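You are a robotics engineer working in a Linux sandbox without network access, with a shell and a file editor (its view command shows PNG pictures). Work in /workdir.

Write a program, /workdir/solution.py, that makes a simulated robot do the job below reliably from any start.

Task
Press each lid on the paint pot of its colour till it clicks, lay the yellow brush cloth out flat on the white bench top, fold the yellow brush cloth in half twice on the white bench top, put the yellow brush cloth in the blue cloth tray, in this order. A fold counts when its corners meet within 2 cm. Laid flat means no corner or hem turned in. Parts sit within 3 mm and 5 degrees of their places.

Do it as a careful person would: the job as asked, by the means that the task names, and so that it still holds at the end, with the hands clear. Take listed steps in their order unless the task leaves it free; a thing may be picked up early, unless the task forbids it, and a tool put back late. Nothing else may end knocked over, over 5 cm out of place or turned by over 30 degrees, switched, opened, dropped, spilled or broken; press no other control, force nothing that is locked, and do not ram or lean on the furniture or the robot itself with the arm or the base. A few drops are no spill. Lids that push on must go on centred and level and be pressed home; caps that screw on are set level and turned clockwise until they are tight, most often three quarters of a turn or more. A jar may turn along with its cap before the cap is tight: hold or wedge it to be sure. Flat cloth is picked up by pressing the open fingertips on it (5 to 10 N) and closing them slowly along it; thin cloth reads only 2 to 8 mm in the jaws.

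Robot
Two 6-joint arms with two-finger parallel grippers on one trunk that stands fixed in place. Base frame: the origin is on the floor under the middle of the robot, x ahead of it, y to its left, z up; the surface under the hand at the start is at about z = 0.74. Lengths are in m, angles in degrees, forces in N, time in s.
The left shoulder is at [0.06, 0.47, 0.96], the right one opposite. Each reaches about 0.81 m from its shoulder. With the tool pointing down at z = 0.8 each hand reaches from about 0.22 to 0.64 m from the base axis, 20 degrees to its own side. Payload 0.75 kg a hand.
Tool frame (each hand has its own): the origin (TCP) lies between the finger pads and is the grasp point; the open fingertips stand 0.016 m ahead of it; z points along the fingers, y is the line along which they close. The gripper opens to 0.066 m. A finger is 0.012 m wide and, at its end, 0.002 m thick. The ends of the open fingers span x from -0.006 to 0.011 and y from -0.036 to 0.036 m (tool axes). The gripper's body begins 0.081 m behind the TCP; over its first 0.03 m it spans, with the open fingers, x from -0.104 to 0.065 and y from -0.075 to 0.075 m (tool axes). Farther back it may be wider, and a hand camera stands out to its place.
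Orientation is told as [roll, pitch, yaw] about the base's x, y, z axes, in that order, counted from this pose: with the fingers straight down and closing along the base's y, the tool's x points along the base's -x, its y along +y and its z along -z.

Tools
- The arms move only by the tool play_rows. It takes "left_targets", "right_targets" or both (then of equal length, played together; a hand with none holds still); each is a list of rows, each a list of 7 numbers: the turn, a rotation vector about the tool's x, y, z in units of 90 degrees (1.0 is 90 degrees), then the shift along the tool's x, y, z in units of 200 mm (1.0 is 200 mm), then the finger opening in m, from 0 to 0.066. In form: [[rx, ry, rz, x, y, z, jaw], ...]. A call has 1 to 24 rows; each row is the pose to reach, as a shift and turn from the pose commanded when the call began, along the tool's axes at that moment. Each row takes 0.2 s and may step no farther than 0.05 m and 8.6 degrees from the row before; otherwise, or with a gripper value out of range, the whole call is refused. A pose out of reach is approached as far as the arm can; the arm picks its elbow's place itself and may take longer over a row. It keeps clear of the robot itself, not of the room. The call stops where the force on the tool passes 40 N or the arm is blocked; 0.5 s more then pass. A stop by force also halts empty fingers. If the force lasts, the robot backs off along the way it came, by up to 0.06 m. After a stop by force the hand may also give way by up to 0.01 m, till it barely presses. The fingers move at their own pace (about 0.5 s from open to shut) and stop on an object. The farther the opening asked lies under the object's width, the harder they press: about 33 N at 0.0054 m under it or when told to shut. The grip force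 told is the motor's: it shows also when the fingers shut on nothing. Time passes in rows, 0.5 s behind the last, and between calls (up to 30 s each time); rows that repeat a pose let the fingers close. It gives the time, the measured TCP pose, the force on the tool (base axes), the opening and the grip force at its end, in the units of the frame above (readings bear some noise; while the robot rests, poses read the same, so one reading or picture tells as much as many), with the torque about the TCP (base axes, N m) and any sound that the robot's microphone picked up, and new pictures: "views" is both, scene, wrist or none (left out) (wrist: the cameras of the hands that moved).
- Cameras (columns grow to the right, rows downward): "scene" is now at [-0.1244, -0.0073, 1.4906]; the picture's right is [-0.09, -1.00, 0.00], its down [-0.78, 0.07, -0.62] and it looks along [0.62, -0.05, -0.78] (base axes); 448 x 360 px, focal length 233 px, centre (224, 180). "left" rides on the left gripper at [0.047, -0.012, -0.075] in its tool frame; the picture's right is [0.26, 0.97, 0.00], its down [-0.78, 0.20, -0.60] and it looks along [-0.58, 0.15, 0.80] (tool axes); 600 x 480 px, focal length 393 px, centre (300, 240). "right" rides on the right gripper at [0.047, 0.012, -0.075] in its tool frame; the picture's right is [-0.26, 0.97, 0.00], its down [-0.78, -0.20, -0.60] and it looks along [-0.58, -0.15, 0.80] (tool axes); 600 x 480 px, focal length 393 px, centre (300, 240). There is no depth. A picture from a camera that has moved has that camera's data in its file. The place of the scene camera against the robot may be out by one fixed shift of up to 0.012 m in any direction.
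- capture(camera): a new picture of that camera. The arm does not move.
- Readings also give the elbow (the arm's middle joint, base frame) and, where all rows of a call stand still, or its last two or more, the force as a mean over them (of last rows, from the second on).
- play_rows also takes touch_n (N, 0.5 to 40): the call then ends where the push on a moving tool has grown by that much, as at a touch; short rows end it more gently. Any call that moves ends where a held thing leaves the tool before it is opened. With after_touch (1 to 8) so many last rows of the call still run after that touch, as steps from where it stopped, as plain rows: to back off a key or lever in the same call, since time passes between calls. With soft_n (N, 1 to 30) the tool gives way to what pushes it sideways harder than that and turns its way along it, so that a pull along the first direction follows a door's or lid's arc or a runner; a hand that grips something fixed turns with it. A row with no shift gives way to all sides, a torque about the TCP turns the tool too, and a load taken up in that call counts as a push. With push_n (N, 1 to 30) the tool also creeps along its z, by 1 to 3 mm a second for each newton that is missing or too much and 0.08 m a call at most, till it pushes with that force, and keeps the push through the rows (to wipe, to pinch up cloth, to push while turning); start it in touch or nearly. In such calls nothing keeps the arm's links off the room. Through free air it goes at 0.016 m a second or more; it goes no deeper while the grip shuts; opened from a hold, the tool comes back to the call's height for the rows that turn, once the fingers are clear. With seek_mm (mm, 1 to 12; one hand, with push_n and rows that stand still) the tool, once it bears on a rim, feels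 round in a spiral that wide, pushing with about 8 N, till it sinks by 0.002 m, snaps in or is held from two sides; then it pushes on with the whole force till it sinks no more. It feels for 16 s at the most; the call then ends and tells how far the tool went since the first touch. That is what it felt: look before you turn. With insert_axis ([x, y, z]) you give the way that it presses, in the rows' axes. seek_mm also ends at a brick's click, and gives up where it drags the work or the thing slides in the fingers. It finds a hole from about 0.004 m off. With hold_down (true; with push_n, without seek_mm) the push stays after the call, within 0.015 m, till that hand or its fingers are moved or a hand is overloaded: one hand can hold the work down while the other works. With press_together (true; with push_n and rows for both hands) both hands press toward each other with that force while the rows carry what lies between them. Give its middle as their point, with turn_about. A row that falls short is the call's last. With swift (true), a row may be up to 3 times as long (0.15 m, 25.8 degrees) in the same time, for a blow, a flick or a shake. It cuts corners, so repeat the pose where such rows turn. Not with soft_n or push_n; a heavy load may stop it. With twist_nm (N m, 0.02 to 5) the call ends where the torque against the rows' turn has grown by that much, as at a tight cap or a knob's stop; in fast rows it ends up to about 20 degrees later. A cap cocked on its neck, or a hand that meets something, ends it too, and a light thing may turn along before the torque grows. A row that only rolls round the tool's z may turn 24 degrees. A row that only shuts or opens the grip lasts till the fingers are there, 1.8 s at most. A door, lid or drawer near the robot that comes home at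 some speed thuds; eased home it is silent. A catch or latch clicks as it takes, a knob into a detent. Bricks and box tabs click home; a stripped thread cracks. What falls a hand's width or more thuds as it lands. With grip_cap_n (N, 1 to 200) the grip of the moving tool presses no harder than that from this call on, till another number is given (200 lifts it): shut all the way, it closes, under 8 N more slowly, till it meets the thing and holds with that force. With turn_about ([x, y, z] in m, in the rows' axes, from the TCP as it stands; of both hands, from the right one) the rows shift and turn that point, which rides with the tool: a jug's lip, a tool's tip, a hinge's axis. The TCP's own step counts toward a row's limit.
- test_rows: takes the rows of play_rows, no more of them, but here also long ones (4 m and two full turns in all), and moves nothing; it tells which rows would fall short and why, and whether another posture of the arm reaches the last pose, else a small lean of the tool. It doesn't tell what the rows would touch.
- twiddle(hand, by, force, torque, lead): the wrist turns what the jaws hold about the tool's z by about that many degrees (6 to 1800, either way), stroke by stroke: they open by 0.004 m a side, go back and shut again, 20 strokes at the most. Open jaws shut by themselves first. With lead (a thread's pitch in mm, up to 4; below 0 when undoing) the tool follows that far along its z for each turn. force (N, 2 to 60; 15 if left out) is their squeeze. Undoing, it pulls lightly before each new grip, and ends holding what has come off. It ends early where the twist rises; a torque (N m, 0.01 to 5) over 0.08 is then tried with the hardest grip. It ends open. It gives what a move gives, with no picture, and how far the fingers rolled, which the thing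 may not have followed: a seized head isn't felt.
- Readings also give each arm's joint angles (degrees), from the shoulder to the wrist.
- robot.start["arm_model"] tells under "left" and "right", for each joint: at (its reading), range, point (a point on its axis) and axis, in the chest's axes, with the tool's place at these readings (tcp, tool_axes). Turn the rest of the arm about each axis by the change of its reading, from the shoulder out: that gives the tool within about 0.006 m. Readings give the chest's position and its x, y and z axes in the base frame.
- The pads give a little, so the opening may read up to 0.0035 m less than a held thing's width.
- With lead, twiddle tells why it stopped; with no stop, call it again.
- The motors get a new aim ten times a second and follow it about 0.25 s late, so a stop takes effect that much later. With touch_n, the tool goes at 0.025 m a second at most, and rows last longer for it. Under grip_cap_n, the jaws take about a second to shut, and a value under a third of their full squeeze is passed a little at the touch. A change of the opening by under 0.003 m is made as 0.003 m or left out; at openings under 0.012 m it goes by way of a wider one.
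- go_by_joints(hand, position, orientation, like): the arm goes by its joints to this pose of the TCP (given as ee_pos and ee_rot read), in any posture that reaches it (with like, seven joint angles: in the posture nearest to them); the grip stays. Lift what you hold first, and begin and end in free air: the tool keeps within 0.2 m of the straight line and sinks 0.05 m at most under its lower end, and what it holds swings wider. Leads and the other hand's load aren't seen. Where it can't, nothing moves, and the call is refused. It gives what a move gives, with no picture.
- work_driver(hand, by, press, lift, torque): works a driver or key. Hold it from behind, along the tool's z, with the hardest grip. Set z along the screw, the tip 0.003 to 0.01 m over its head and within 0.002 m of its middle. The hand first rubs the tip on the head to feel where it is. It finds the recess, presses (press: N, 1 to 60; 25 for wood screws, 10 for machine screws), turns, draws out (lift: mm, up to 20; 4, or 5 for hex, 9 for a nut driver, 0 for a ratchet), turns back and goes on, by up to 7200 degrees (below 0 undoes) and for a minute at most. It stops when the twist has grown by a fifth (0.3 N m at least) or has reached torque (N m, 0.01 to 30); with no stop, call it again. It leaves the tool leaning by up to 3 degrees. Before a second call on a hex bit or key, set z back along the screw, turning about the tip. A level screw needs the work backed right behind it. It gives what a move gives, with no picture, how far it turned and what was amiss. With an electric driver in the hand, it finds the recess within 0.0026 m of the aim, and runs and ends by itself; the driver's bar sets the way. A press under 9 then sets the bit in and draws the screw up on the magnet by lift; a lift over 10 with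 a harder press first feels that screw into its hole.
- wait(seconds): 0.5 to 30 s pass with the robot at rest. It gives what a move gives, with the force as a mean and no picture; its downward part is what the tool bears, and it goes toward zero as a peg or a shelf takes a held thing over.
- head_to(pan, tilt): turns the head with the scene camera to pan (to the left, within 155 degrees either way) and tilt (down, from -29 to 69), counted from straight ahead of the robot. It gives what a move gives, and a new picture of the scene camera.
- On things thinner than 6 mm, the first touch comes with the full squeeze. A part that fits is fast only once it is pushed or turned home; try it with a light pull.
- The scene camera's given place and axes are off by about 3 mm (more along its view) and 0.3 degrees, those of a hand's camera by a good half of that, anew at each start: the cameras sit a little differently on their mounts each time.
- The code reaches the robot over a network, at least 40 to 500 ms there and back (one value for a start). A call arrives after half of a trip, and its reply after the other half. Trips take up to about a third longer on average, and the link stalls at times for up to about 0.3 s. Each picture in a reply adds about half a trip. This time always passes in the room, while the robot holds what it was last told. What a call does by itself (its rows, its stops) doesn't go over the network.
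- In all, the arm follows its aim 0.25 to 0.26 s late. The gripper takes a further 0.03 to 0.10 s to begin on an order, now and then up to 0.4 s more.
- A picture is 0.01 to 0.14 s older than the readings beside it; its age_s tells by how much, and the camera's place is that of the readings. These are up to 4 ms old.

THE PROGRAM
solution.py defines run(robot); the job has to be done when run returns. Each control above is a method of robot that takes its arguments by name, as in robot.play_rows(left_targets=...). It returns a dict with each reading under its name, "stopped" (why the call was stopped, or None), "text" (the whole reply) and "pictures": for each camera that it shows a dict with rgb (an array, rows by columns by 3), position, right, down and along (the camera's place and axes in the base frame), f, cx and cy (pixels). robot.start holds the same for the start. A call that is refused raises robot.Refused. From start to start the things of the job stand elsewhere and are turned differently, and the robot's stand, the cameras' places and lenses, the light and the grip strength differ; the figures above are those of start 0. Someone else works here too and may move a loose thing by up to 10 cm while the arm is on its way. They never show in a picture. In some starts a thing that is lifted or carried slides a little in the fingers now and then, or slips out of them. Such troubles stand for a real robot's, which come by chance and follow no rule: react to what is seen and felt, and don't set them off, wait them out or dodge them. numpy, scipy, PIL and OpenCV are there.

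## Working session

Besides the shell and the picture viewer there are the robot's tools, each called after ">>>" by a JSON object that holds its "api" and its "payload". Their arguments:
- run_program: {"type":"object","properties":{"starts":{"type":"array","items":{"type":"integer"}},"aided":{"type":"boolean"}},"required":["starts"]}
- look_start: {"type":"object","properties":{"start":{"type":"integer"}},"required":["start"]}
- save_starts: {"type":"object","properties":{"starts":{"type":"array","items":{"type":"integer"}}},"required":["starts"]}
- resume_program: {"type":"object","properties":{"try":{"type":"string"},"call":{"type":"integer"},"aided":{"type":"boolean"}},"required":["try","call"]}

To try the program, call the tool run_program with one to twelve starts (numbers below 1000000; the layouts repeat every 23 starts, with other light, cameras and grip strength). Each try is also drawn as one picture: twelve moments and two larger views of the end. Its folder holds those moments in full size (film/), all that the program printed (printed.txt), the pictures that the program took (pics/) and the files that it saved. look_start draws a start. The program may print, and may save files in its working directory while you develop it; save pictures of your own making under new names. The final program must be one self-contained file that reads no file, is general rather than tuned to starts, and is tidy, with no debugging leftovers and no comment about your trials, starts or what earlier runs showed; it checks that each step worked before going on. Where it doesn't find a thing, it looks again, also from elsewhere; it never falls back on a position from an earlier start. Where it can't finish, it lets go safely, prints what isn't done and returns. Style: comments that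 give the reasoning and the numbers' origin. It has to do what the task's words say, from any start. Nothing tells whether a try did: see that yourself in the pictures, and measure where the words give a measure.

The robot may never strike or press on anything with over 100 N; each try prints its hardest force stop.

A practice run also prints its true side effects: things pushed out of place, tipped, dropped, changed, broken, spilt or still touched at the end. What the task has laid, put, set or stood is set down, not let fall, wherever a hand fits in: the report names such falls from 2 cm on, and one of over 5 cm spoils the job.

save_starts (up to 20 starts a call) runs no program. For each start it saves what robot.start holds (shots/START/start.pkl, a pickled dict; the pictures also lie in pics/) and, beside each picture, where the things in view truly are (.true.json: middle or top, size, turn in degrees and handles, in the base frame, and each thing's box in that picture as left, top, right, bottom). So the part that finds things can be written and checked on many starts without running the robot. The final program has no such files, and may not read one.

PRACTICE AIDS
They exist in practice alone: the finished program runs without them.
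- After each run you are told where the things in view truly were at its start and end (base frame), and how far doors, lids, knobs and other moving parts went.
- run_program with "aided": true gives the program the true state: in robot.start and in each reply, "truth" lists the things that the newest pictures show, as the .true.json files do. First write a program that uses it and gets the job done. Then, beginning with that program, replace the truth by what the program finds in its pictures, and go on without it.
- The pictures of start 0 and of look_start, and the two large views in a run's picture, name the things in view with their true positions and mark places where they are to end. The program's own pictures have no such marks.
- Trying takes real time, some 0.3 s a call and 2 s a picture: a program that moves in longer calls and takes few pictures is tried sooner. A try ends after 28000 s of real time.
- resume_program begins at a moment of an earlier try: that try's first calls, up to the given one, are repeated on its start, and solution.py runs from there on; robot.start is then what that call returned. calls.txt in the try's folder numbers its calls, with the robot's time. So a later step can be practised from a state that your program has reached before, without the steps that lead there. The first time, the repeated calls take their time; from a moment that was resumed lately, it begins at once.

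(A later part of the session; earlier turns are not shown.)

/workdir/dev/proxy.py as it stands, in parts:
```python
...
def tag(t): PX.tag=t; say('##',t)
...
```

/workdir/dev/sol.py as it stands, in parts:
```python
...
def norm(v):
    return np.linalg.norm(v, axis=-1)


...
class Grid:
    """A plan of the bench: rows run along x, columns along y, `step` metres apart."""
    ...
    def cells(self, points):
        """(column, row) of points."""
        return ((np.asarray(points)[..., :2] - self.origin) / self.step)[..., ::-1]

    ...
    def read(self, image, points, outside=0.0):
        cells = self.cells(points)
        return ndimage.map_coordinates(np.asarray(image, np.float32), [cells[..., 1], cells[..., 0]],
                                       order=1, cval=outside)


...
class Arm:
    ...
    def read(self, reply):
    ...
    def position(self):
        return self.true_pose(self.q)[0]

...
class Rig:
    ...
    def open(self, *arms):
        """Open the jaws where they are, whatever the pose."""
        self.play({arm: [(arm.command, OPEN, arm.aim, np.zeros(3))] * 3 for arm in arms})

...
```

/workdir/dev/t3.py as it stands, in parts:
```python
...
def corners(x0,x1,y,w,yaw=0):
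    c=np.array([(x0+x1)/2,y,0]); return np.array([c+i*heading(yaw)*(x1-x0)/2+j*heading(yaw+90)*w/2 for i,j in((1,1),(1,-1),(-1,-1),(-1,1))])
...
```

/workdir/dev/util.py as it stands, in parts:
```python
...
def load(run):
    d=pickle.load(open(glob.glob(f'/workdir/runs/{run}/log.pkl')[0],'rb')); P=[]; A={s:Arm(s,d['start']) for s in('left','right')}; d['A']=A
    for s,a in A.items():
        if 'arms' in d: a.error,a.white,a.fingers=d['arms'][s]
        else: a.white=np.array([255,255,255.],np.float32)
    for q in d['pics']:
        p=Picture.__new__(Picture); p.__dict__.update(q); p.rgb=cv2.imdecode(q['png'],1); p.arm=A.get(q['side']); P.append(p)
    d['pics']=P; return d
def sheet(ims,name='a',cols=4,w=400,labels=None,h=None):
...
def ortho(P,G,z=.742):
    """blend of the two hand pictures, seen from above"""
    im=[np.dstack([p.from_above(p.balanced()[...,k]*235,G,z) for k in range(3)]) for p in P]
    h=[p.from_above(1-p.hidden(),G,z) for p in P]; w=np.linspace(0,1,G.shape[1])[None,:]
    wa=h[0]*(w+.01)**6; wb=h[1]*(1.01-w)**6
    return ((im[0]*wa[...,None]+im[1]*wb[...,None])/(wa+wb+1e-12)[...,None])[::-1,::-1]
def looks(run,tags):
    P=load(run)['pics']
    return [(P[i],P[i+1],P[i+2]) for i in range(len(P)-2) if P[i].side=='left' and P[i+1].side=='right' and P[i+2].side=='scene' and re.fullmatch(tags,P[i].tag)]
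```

```bash
cd /workdir
cp -r src dev/src_ctx9; cat dev/t3.py dev/fake.py dev/mkcache.py dev/trace.py build.sh; python3 dev/lay2.py 2>/dev/null | head -30; grep -n "def quick" -A12 dev/cache.py | cut -c1-200
```

```text
from fake import *
from lay2 import things,rect as trect
import sol,sys,traceback
rig=fake('023_start2')
rig.settle=lambda *a,**k:0
def swing_to(arm,q,h):
    rig.keep_apart({arm:np.linspace(arm.aim,q,20)}); arm.aim=arm.q=q
rig.swing_to=swing_to
worst=[99,9,9]
def play(rows,**k):
    for a,r in rows.items():
        a.command,a.jaw,a.aim,a.push=r[-1]; a.q=a.aim; a.width=.002 if a.jaw==0 else a.jaw
        p=[np.degrees(x[2][4]) for x in r]; worst[0]=min(worst[0],min(np.abs(p)))
        for x in r:
            p,ax=a.true_pose(x[2]); b=p+BODY@ax.T; worst[2]=min(worst[2],b[:,2].min())
            if not np.all((b[:,0]>ROBOT_FRONT)|(b[:,2]>ROBOT_FRONT_TOP)): print('BODY',a.side,p.round(3)); break
    worst[1]=min(worst[1],gap(rig.left.aimed,rig.right.aimed))
rig.play=play
def filled(corners):
    return cv2.fillPoly(np.zeros(PLAN.shape,np.uint8),[np.round(PLAN.cells(corners)).astype(np.int32)],1)>0
def corners(x0,x1,y,w,yaw=0):
    c=np.array([(x0+x1)/2,y,0]); return np.array([c+i*heading(yaw)*(x1-x0)/2+j*heading(yaw+90)*w/2 for i,j in((1,1),(1,-1),(-1,-1),(-1,1))])
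def rect(*a): return Outline(filled(corners(*a)))
def home():
    for a in rig.arms: a.aim=a.q=a.joints_for(np.array([.38,y+a.sign*.3,1.04]),side_on(a,-10)); a.jaw=OPEN
res=[]
def T(name,f):
    home(); worst[:]=99,9,9
    try:
        f()
        if worst[0]<12 or worst[1]<.008 or worst[2]<.79: res.append('%s p%.0f g%.3f b%.3f'%(name,*worst))
    except Setback as e: res.append('%s FAIL %s %s'%(name,str(e)[:22],[(x.name,x.lineno) for x in traceback.extract_tb(e.__traceback__)][2:5]))
def shut(*arms):
    for a in arms or rig.arms: a.jaw=0;a.width=.002
S={}
class Pic: pass
rig.look=lambda a=None:(S.setdefault('looks',[]).append(a),Pic())[1]
sol.box_in=lambda *a:S['tray']
sol.cloth_plan=lambda *a:(S['mask'],None)
def lac(r,l):
    rig.move({arm:[Way(at_height(arm.aimed[0],max(arm.aimed[0][2],.9)),jaw=OPEN)] for arm in rig.arms})
    for arm in sorted(rig.arms,key=lambda arm:-arm.sign*(arm.aimed[0][1]-l)): rig.swing(arm,[.38,l+arm.sign*.3,1.04],side_on(arm,-10))
    return S['next']
sol.look_at_cloth=lac
def tail(r,arm):
    h=r.other(arm); t=h.position-S['L'][0]*UP; return [(arm.position,unit(t-arm.position))] if abs(t[2]-.915)<.16 else []
sol.sight_tail=tail
_tt=sol.take_tail
def tt(*a):
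    r=_tt(*a); S['L'].pop(0); return r
sol.take_tail=tt
for s in map(int,sys.argv[1:]):
    res.clear(); Tt=things(s); t=dict(Tt['cloth tray']); t['size']=[.23,.29]; S['tray']=trect(t); st=Tt['paint pot strip']
    pots={c:Round(POT,np.array(st['centre'])+[0,0,.017]+k*.0595*heading(st['yaw'])) for c,k in zip(COLOURS,(-1.5,-.5,.5,1.5))}
    room=Room(pots,trect(Tt['paint pot board'])[:,1].min()); y=-.05
    def clear():
        sol.measure_lid=lambda r,a,c,g:(look_aslant(r,a,g.top,a.outward(g.top)+np.array([10,40,70,100])),look_aslant(r,a,g.top,a.outward(g.top)-np.array([60,40,90,20])),g)[2]
        def fr(g,*a): g.score=1; return g
        sol.fit_round=fr; sol.centre_round=fr; sol.holds_lid=lambda a:True
        _p=Tray.push
        def push(t,r,d): _p(t,r,d); S['tray']=S['tray']+d*t.rightward; res.append('push %.3f'%d)
        Tray.push=push; room.clear(rig); Tray.push=_p
        if len(room.tray.pictures)!=2: res.append('tray pics %d'%len(room.tray.pictures))
    T('clear',clear); y=room.lane
    def unfold(L,dy):
        S['L']=L; c=np.array(Tt['yellow brush cloth']['centre']); o=rect(c[0]-.08,c[0]+.08,c[1],.15,20)
        l=hold_diagonal(rig,pick_up(rig,o,room,0),y)
        S['mask']=filled(np.array([[dy,y+.085,0],[.6,y+.28,0],[.6,y-.1,0]])); hold_short_side(rig,l,y); lay_out(rig,y,.234)
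    for L,dy in(([.46],.37),([.14,.33,.45],.43),([.22,.49],.4),([.28,.43],.4)): T('unfold%s'%L,lambda:unfold(L,dy))
    for yaw in(-8,0,8):
        T('near%d'%yaw,lambda:lay_out(rig,y,take_near_end(rig,rect(.24,.655,y,.295,yaw))))
        for x in(.58,.63): T('iron%d'%yaw,lambda:draw_back(rig,rect(.215,x,y,.295,yaw),y,hang_over_edge(rig,rect(.215,x,y,.295,yaw))))
        S['next']=rect(.295,.506,y,.298); T('f1 %d'%yaw,lambda:fold_across(rig,rect(.24,.655,y,.295,yaw),y))
        yy=room.tray.left_end+.15
        S['next']=rect(.295,.506,yy,.158); T('f2 %d'%yaw,lambda:fold_along(rig,rect(.295,.506,y,.298,yaw),room))
        m=room.tray.middle; S['mask']=filled(corners(m[0]-.105,m[0]+.105,m[1],.158,bearing(room.tray.rightward)+90)); T('tray%d'%yaw,lambda:put_in_tray(rig,rect(.295,.506,yy,.158,yaw),room))
    for a in rig.arms: T('down1',lambda:(shut(a),put_down(rig,y)))
    T('down2',lambda:(shut(),put_down(rig,y))); T('restore',lambda:room.restore(rig))
    print(s,'lane %.3f left %.3f'%(y,room.left),'strip',room.strip_shift.round(3),*res,sep='\n   ' if len(res)>2 else ' ')
from util import *
def fake(run='020_start2',quiet=False):
    d=load(run)
    class F:
        Refused=Exception
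        start=d['start']
    rig=Rig(F())
    for a in rig.arms: a.error=d['A'][a.side].error
    def play(rows,**k):
        for a,r in rows.items():
            a.command,a.jaw,a.aim,a.push=r[-1]; a.q=a.aim; a.width=.002
            print(a.side,len(r),'minpitch %.0f'%min(np.degrees(x[2][4]) for x in r),a.position.round(3),'lean %.0f'%np.degrees(norm(lean_and_yaw(a.axes)[0])),end=' | ')
        print('gap %.3f'%gap(rig.left.aimed,rig.right.aimed))
    rig.play=play; rig.wait=lambda *a:0
    return rig
# caches calibration results by start (development only)
import pickle,glob,zlib,base64,numpy as np
C={}
for f in sorted(glob.glob('/workdir/runs/*/log.pkl')):
    if int(f.split('/')[-2][:3])<11: continue
    d=pickle.load(open(f,'rb'))
    if d.get('n0',0) or not d.get('arms') or d['arms']['left'][1] is None: continue
    key=tuple(np.round(d['start']['left_joint angles']+d['start']['right_joint angles'],1).tolist())
    C[f.split('/')[-2].split('_')[1]]=(key,{s:(e,w,np.packbits(m)) for s,(e,w,m) in d['arms'].items()})
print(sorted(C))
open('/workdir/dev/cache.py','w').write('CAL=%r\n'%base64.b85encode(zlib.compress(pickle.dumps(C)))+'''
def quick_calibrate(rig):
    import base64,zlib
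    C=pickle.loads(zlib.decompress(base64.b85decode(CAL))); s=rig.robot.start
    me=np.array(s['left_joint angles']+s['right_joint angles'])
    name,(key,arms)=min(C.items(),key=lambda kv:norm(np.array(kv[1][0])-me))
    if norm(np.array(key)-me)>0.25: return calibrate(rig)
    say('cached',name); PX.name=name
    for a in rig.arms:
        a.error,a.white,m=arms[a.side]; a.fingers=np.unpackbits(m).reshape(480,600)>0
    for a in rig.arms: rig.swing(a,[0.32,0.42*a.sign,1.02],tool_axes())
''')
def short(r):
    if isinstance(r,Round): return '<%s top %s tilt %.0f s%.2f>'%('lid' if r.shape is LID else 'pot',fmt(r.top),r.tilt,r.score)
    if isinstance(r,dict): return '{'+' '.join('%s:%s'%(getattr(k,'side',k),short(v)) for k,v in r.items())+'}'
    if isinstance(r,(tuple,list)): return '('+' '.join(short(x) for x in r[:8])+')'
    if isinstance(r,np.ndarray) and r.size>12: return 'arr'
    if isinstance(r,Arm): return r.side
    if isinstance(r,Picture): return 'pic%d'%r.n
    s=fmt(r); return '.' if s.startswith('<') else s
def trace(names,args=False):
    for name in names.split():
        def wrapf(f,name=name):
            def g(*a,**k):
                old=PX.__dict__.get('tag',''); PX.tag=name
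                if args: say(name+'<-',short(a[1:]))
                r=f(*a,**k); PX.tag=old; say(name,'->',short(r)); return r
            return g
        globals()[name]=wrapf(globals()[name])
def truth_line(*names):
    try:
        RIG[0].look(); say('TRUTH',*[(n,PX.truth[n]['centre'],PX.truth[n].get('tilt')) for n in names if n in PX.truth])
    except Exception as e: say('no truth',e)
#!/bin/bash
# build.sh final | build.sh dev/xN.py [more files]
cd /workdir
if [ "$1" = final ]; then cat src/*.py > solution.py; else cat src/*.py dev/proxy.py dev/state.py "$@" > solution.py; fi
cat src/*.py > dev/sol.py; python3 -m py_compile solution.py; date
0 board r 0.101 l 0.375 far 0.49 strip r 0.264 x 0.44 yaw 17 tilt 4 tray l -0.284 (x 0.38) c 0.46 -0.45 yaw -26 gap 0.385 bench x 0.210 y 0.40 cloth 0.49 -0.05
1 board r 0.110 l 0.376 far 0.46 strip r 0.128 x 0.41 yaw 2 tilt 0 tray l -0.242 (x 0.35) c 0.46 -0.38 yaw -13 gap 0.352 bench x 0.210 y 0.40 cloth 0.44 -0.13
2 board r 0.096 l 0.372 far 0.46 strip r 0.227 x 0.43 yaw -4 tilt 0 tray l -0.368 (x 0.53) c 0.42 -0.51 yaw 12 gap 0.464 bench x 0.210 y 0.40 cloth 0.47 -0.11
3 board r 0.073 l 0.347 far 0.47 strip r -0.002 x 0.44 yaw -11 tilt 0 tray l -0.242 (x 0.32) c 0.43 -0.38 yaw -13 gap 0.315 bench x 0.210 y 0.40 cloth 0.50 -0.06
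4 board r 0.097 l 0.369 far 0.46 strip r 0.192 x 0.43 yaw 15 tilt 0 tray l -0.225 (x 0.59) c 0.45 -0.34 yaw 1 gap 0.322 bench x 0.210 y 0.40 cloth 0.46 -0.09
5 board r 0.099 l 0.365 far 0.47 strip r 0.117 x 0.43 yaw 2 tilt 0 tray l -0.324 (x 0.31) c 0.45 -0.44 yaw 0 gap 0.423 bench x 0.210 y 0.40 cloth 0.44 -0.14
6 board r 0.106 l 0.374 far 0.44 strip r 0.125 x 0.40 yaw 3 tilt 0 tray l -0.312 (x 0.53) c 0.45 -0.47 yaw 24 gap 0.418 bench x 0.210 y 0.40 cloth 0.48 -0.09
7 board r 0.108 l 0.374 far 0.46 strip r 0.063 x 0.41 yaw -3 tilt 0 tray l -0.353 (x 0.36) c 0.45 -0.51 yaw -21 gap 0.461 bench x 0.210 y 0.40 cloth 0.49 -0.07
8 board r 0.103 l 0.375 far 0.46 strip r 0.165 x 0.42 yaw 7 tilt 0 tray l -0.201 (x 0.54) c 0.43 -0.35 yaw 15 gap 0.304 bench x 0.210 y 0.40 cloth 0.49 -0.10
9 board r 0.130 l 0.390 far 0.47 strip r 0.216 x 0.41 yaw -2 tilt 0 tray l -0.290 (x 0.55) c 0.42 -0.41 yaw 5 gap 0.420 bench x 0.210 y 0.40 cloth 0.45 -0.03
10 board r 0.093 l 0.367 far 0.49 strip r 0.016 x 0.42 yaw -5 tilt 0 tray l -0.252 (x 0.29) c 0.43 -0.37 yaw -2 gap 0.345 bench x 0.210 y 0.40 cloth 0.46 -0.07
11 board r 0.096 l 0.378 far 0.46 strip r 0.139 x 0.42 yaw -1 tilt 0 tray l -0.306 (x 0.33) c 0.46 -0.42 yaw -3 gap 0.402 bench x 0.210 y 0.40 cloth 0.46 -0.09
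12 board r 0.114 l 0.386 far 0.46 strip r 0.220 x 0.41 yaw 3 tilt 0 tray l -0.265 (x 0.57) c 0.44 -0.39 yaw 7 gap 0.379 bench x 0.210 y 0.40 cloth 0.44 -0.07
13 board r 0.078 l 0.360 far 0.49 strip r 0.024 x 0.46 yaw -8 tilt 0 tray l -0.304 (x 0.53) c 0.45 -0.47 yaw 26 gap 0.383 bench x 0.210 y 0.40 cloth 0.46 -0.09
14 board r 0.116 l 0.376 far 0.47 strip r 0.233 x 0.45 yaw -7 tilt 0 tray l -0.301 (x 0.31) c 0.42 -0.44 yaw -14 gap 0.417 bench x 0.210 y 0.40 cloth 0.51 -0.09
15 board r 0.104 l 0.366 far 0.45 strip r 0.214 x 0.46 yaw 6 tilt 17 tray l -0.269 (x 0.31) c 0.43 -0.40 yaw -10 gap 0.373 bench x 0.210 y 0.40 cloth 0.46 -0.09
16 board r 0.105 l 0.377 far 0.46 strip r 0.098 x 0.46 yaw 0 tilt 13 tray l -0.362 (x 0.33) c 0.44 -0.51 yaw -14 gap 0.467 bench x 0.210 y 0.40 cloth 0.46 -0.09
17 board r 0.108 l 0.376 far 0.46 strip r 0.064 x 0.43 yaw 13 tilt 0 tray l -0.276 (x 0.55) c 0.42 -0.40 yaw 7 gap 0.383 bench x 0.210 y 0.40 cloth 0.46 -0.09
18 board r 0.098 l 0.366 far 0.47 strip r 0.067 x 0.42 yaw -3 tilt 0 tray l -0.332 (x 0.54) c 0.45 -0.49 yaw 21 gap 0.429 bench x 0.210 y 0.40 cloth 0.48 -0.06
19 board r 0.106 l 0.382 far 0.44 strip r 0.053 x 0.40 yaw -3 tilt 0 tray l -0.283 (x 0.57) c 0.45 -0.42 yaw 10 gap 0.389 bench x 0.210 y 0.40 cloth 0.46 -0.09
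20 board r 0.170 l 0.436 far 0.41 strip r 0.190 x 0.38 yaw -5 tilt 0 tray l -0.178 (x 0.58) c 0.45 -0.30 yaw 5 gap 0.348 bench x 0.210 y 0.45 cloth 0.47 -0.07
21 board r 0.111 l 0.373 far 0.45 strip r -0.000 x 0.42 yaw -7 tilt 0 tray l -0.298 (x 0.55) c 0.45 -0.45 yaw 20 gap 0.409 bench x 0.210 y 0.40 cloth 0.42 -0.04
22 board r 0.110 l 0.382 far 0.45 strip r 0.116 x 0.46 yaw 9 tilt 13 tray l -0.320 (x 0.29) c 0.42 -0.44 yaw -3 gap 0.430 bench x 0.210 y 0.40 cloth 0.46 -0.09
3:def quick_calibrate(rig):
4-    import base64,zlib
5-    C=pickle.loads(zlib.decompress(base64.b85decode(CAL))); s=rig.robot.start
6-    me=np.array(s['left_joint angles']+s['right_joint angles'])
7-    name,(key,arms)=min(C.items(),key=lambda kv:norm(np.array(kv[1][0])-me))
8-    if norm(np.array(key)-me)>0.25: return calibrate(rig)
9-    say('cached',name); PX.name=name
10-    for a in rig.arms:
11-        a.error,a.white,m=arms[a.side]; a.fingers=np.unpackbits(m).reshape(480,600)>0
12-    for a in rig.arms: rig.swing(a,[0.32,0.42*a.sign,1.02],tool_axes())
```

```bash
cd /workdir/dev; cat > an10.py <<'E'
from util import *
d=load('027_start20'); last=None
for k,(n,kw,o) in enumerate(d['calls']):
    for t in o.get('truth') or []:
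        if t['name']=='cloth tray':
            if last is None or norm(np.array(t['top'])-last)>.003: print(k,n,o.get('t'),t['top'],t['yaw'])
            last=np.array(t['top'])
A=d['A']
for k,(n,kw,o) in enumerate(d['calls']):
    if 'left_ee_pos' in o and 735<o['t']<785:
        for a in A.values(): a.read(o)
        print(k,n[:5],o['t'],*[(a.position.round(3),a.force.round()) for a in A.values()],o['stopped'])
E
python3 an10.py | sed 's/array//g' | cut -c1-170
```

```text
0 go_by_joints 1.2 [0.447, -0.302, 0.744] -85.0
301 play_rows 612.7 [0.616, -0.21, 0.744] -88.0
318 play_rows 659.7 [0.75, -0.255, 0.744] -107.0
385 play_rows 790.2 [0.755, -0.255, 0.744] -107.0
386 play_rows 795.8 [0.726, -0.324, 0.744] -103.0
352 play_ 737.5 (([0.379, 0.297, 1.038]), ([ 0., -1., -1.])) (([ 0.391, -0.008,  0.742]), ([-2., -3., 16.])) None
353 play_ 740.3 (([0.38 , 0.297, 1.038]), ([ 0., -1., -1.])) (([ 0.391, -0.009,  0.752]), ([ 4.,  5., -2.])) None
355 play_ 745.4 (([0.38 , 0.297, 1.039]), ([-0., -0., -0.])) (([0.39 , 0.12 , 0.921]), ([-0., -0.,  0.])) None
356 play_ 747.2 (([0.38 , 0.297, 1.039]), ([ 0., -1., -1.])) (([0.39 , 0.119, 0.875]), ([-1., -3.,  1.])) None
359 play_ 751.2 (([0.38 , 0.297, 1.039]), ([ 1., -0., -0.])) (([0.387, 0.011, 0.811]), ([-1.,  0., -0.])) None
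362 play_ 754.9 (([0.38 , 0.297, 1.039]), ([ 1., -1.,  0.])) (([ 0.391, -0.094,  0.754]), ([-1.,  1.,  2.])) None
365 play_ 757.9 (([0.38 , 0.297, 1.04 ]), ([ 1., -1.,  0.])) (([ 0.388, -0.119,  0.794]), ([-0., -0.,  0.])) None
366 play_ 759.7 (([0.38 , 0.297, 1.04 ]), ([ 0., -0., -1.])) (([ 0.388, -0.118,  0.878]), ([ 2.,  1., -1.])) None
367 play_ 761.1 (([0.38 , 0.297, 1.04 ]), ([-0., -1.,  0.])) (([ 0.388, -0.119,  0.898]), ([ 0.,  1., -1.])) None
368 go_by 762.1 (([0.38 , 0.297, 1.04 ]), ([-0., -1.,  1.])) (([ 0.388, -0.119,  0.898]), ([ 1., -0.,  0.])) None
369 go_by 764.1 (([0.38 , 0.297, 1.04 ]), ([ 0., -1., -0.])) (([ 0.378, -0.301,  1.034]), ([ 1.,  1., -2.])) None
370 wait 765.4 (([0.38 , 0.297, 1.04 ]), ([ 0., -0., -0.])) (([ 0.378, -0.301,  1.035]), ([ 0.,  1., -2.])) None
374 play_ 768.3 (([0.38 , 0.297, 1.04 ]), ([ 0., -0., -0.])) (([ 0.379, -0.301,  1.035]), ([-0.,  1., -2.])) None
375 go_by 770.1 (([0.322, 0.419, 1.021]), ([ 3., -1.,  1.])) (([ 0.379, -0.301,  1.036]), ([ 0., -1., -2.])) None
376 go_by 772.0 (([0.322, 0.419, 1.02 ]), ([ 4., -1.,  1.])) (([ 0.322, -0.419,  1.021]), ([3., 0., 1.])) None
378 go_by 775.0 (([0.321, 0.419, 1.02 ]), ([ 2., -1.,  1.])) (([ 0.549, -0.252,  1.044]), ([-7., -3., -4.])) None
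379 wait 776.3 (([0.321, 0.419, 1.02 ]), ([ 3., -1.,  1.])) (([ 0.549, -0.252,  1.044]), ([-7., -3., -3.])) None
381 go_by 779.4 (([0.321, 0.42 , 1.02 ]), ([ 2., -1.,  0.])) (([ 0.739, -0.061,  1.047]), ([-4., -0.,  2.])) None
382 wait 780.9 (([0.321, 0.42 , 1.02 ]), ([ 2., -0.,  0.])) (([ 0.739, -0.061,  1.047]), ([-5., -1.,  2.])) None
```

```bash
cd /workdir/dev; cat > v10.py <<'E'
from util import *
import sys
ims=[];lab=[]
G=Grid(.16,.80,-.48,.32,.002)
for r,tags in [a.split(':',1) for a in sys.argv[1:]]:
  for l in looks(r,tags):
    t=l[2].truth.get('yellow brush cloth'); im=np.ascontiguousarray(np.clip(ortho(l[:2],G),0,255).astype(np.uint8))
    if t:
      for k,c in enumerate(np.array(t['own_corners'])):
        u,v=(np.array(G.shape[::-1])-1-G.cells(c)).astype(int); cv2.circle(im,(u,v),3,(255,0,0),-1)
    ims.append(im); lab.append(r[-2:]+' '+l[0].tag[7:]+' %d'%l[0].n)
sheet(ims,'a',6,325,lab)
E
python3 v10.py '027_start20:spread:(lay_out|draw_back)' '027_start7:spread:(lay_out|draw_back)' '027_start13:spread:(lay_out|draw_back)' '027_start19:spread:(lay_out|draw_back)' '027_start1:spread:(lay_out|draw_back)'; python3 - <<'E'
from util import *
d=load('027_start20');A=d['A']
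for k,(n,kw,o) in enumerate(d['calls']):
    if 'left_ee_pos' in o and 585<o['t']<615:
        for a in A.values(): a.read(o)
        print(k,n[:5],o['t'],*[str(a.position.round(3))+str(a.force.round()) for a in A.values()],o['stopped'])
E
```

```text
294 play_ 590.7 [0.321 0.094 0.76 ][-1.  1.  0.] [ 0.324 -0.16   0.76 ][-1. -1.  0.] None
295 play_ 592.3 [0.324 0.092 0.761][-0. -1. -1.] [ 0.325 -0.158  0.761][ 1.  1. -1.] None
296 play_ 594.0 [0.324 0.093 0.761][-0. -2. -0.] [ 0.324 -0.159  0.76 ][-1. -1. -0.] None
297 play_ 599.0 [0.227 0.095 0.762][ 1. -1. -1.] [ 0.226 -0.158  0.763][ 1.  1. -0.] None
298 play_ 603.4 [0.483 0.042 0.765][ 2. -1.  1.] [ 0.461 -0.216  0.76 ][ 1.  0. -0.] None
299 play_ 605.1 [0.482 0.043 0.761][-3.  3. -0.] [ 0.461 -0.213  0.761][ 3.  1. -2.] None
300 play_ 606.8 [0.483 0.041 0.762][ 5. -4. -0.] [ 0.461 -0.213  0.761][ 3.  2. -1.] None
301 play_ 612.7 [0.633 0.114 0.747][-7.  4.  3.] [ 0.634 -0.121  0.748][-6. -4.  2.] None
302 play_ 614.4 [0.633 0.116 0.761][ 6. -4. -1.] [ 0.632 -0.123  0.757][ 7.  4. -2.] None
```

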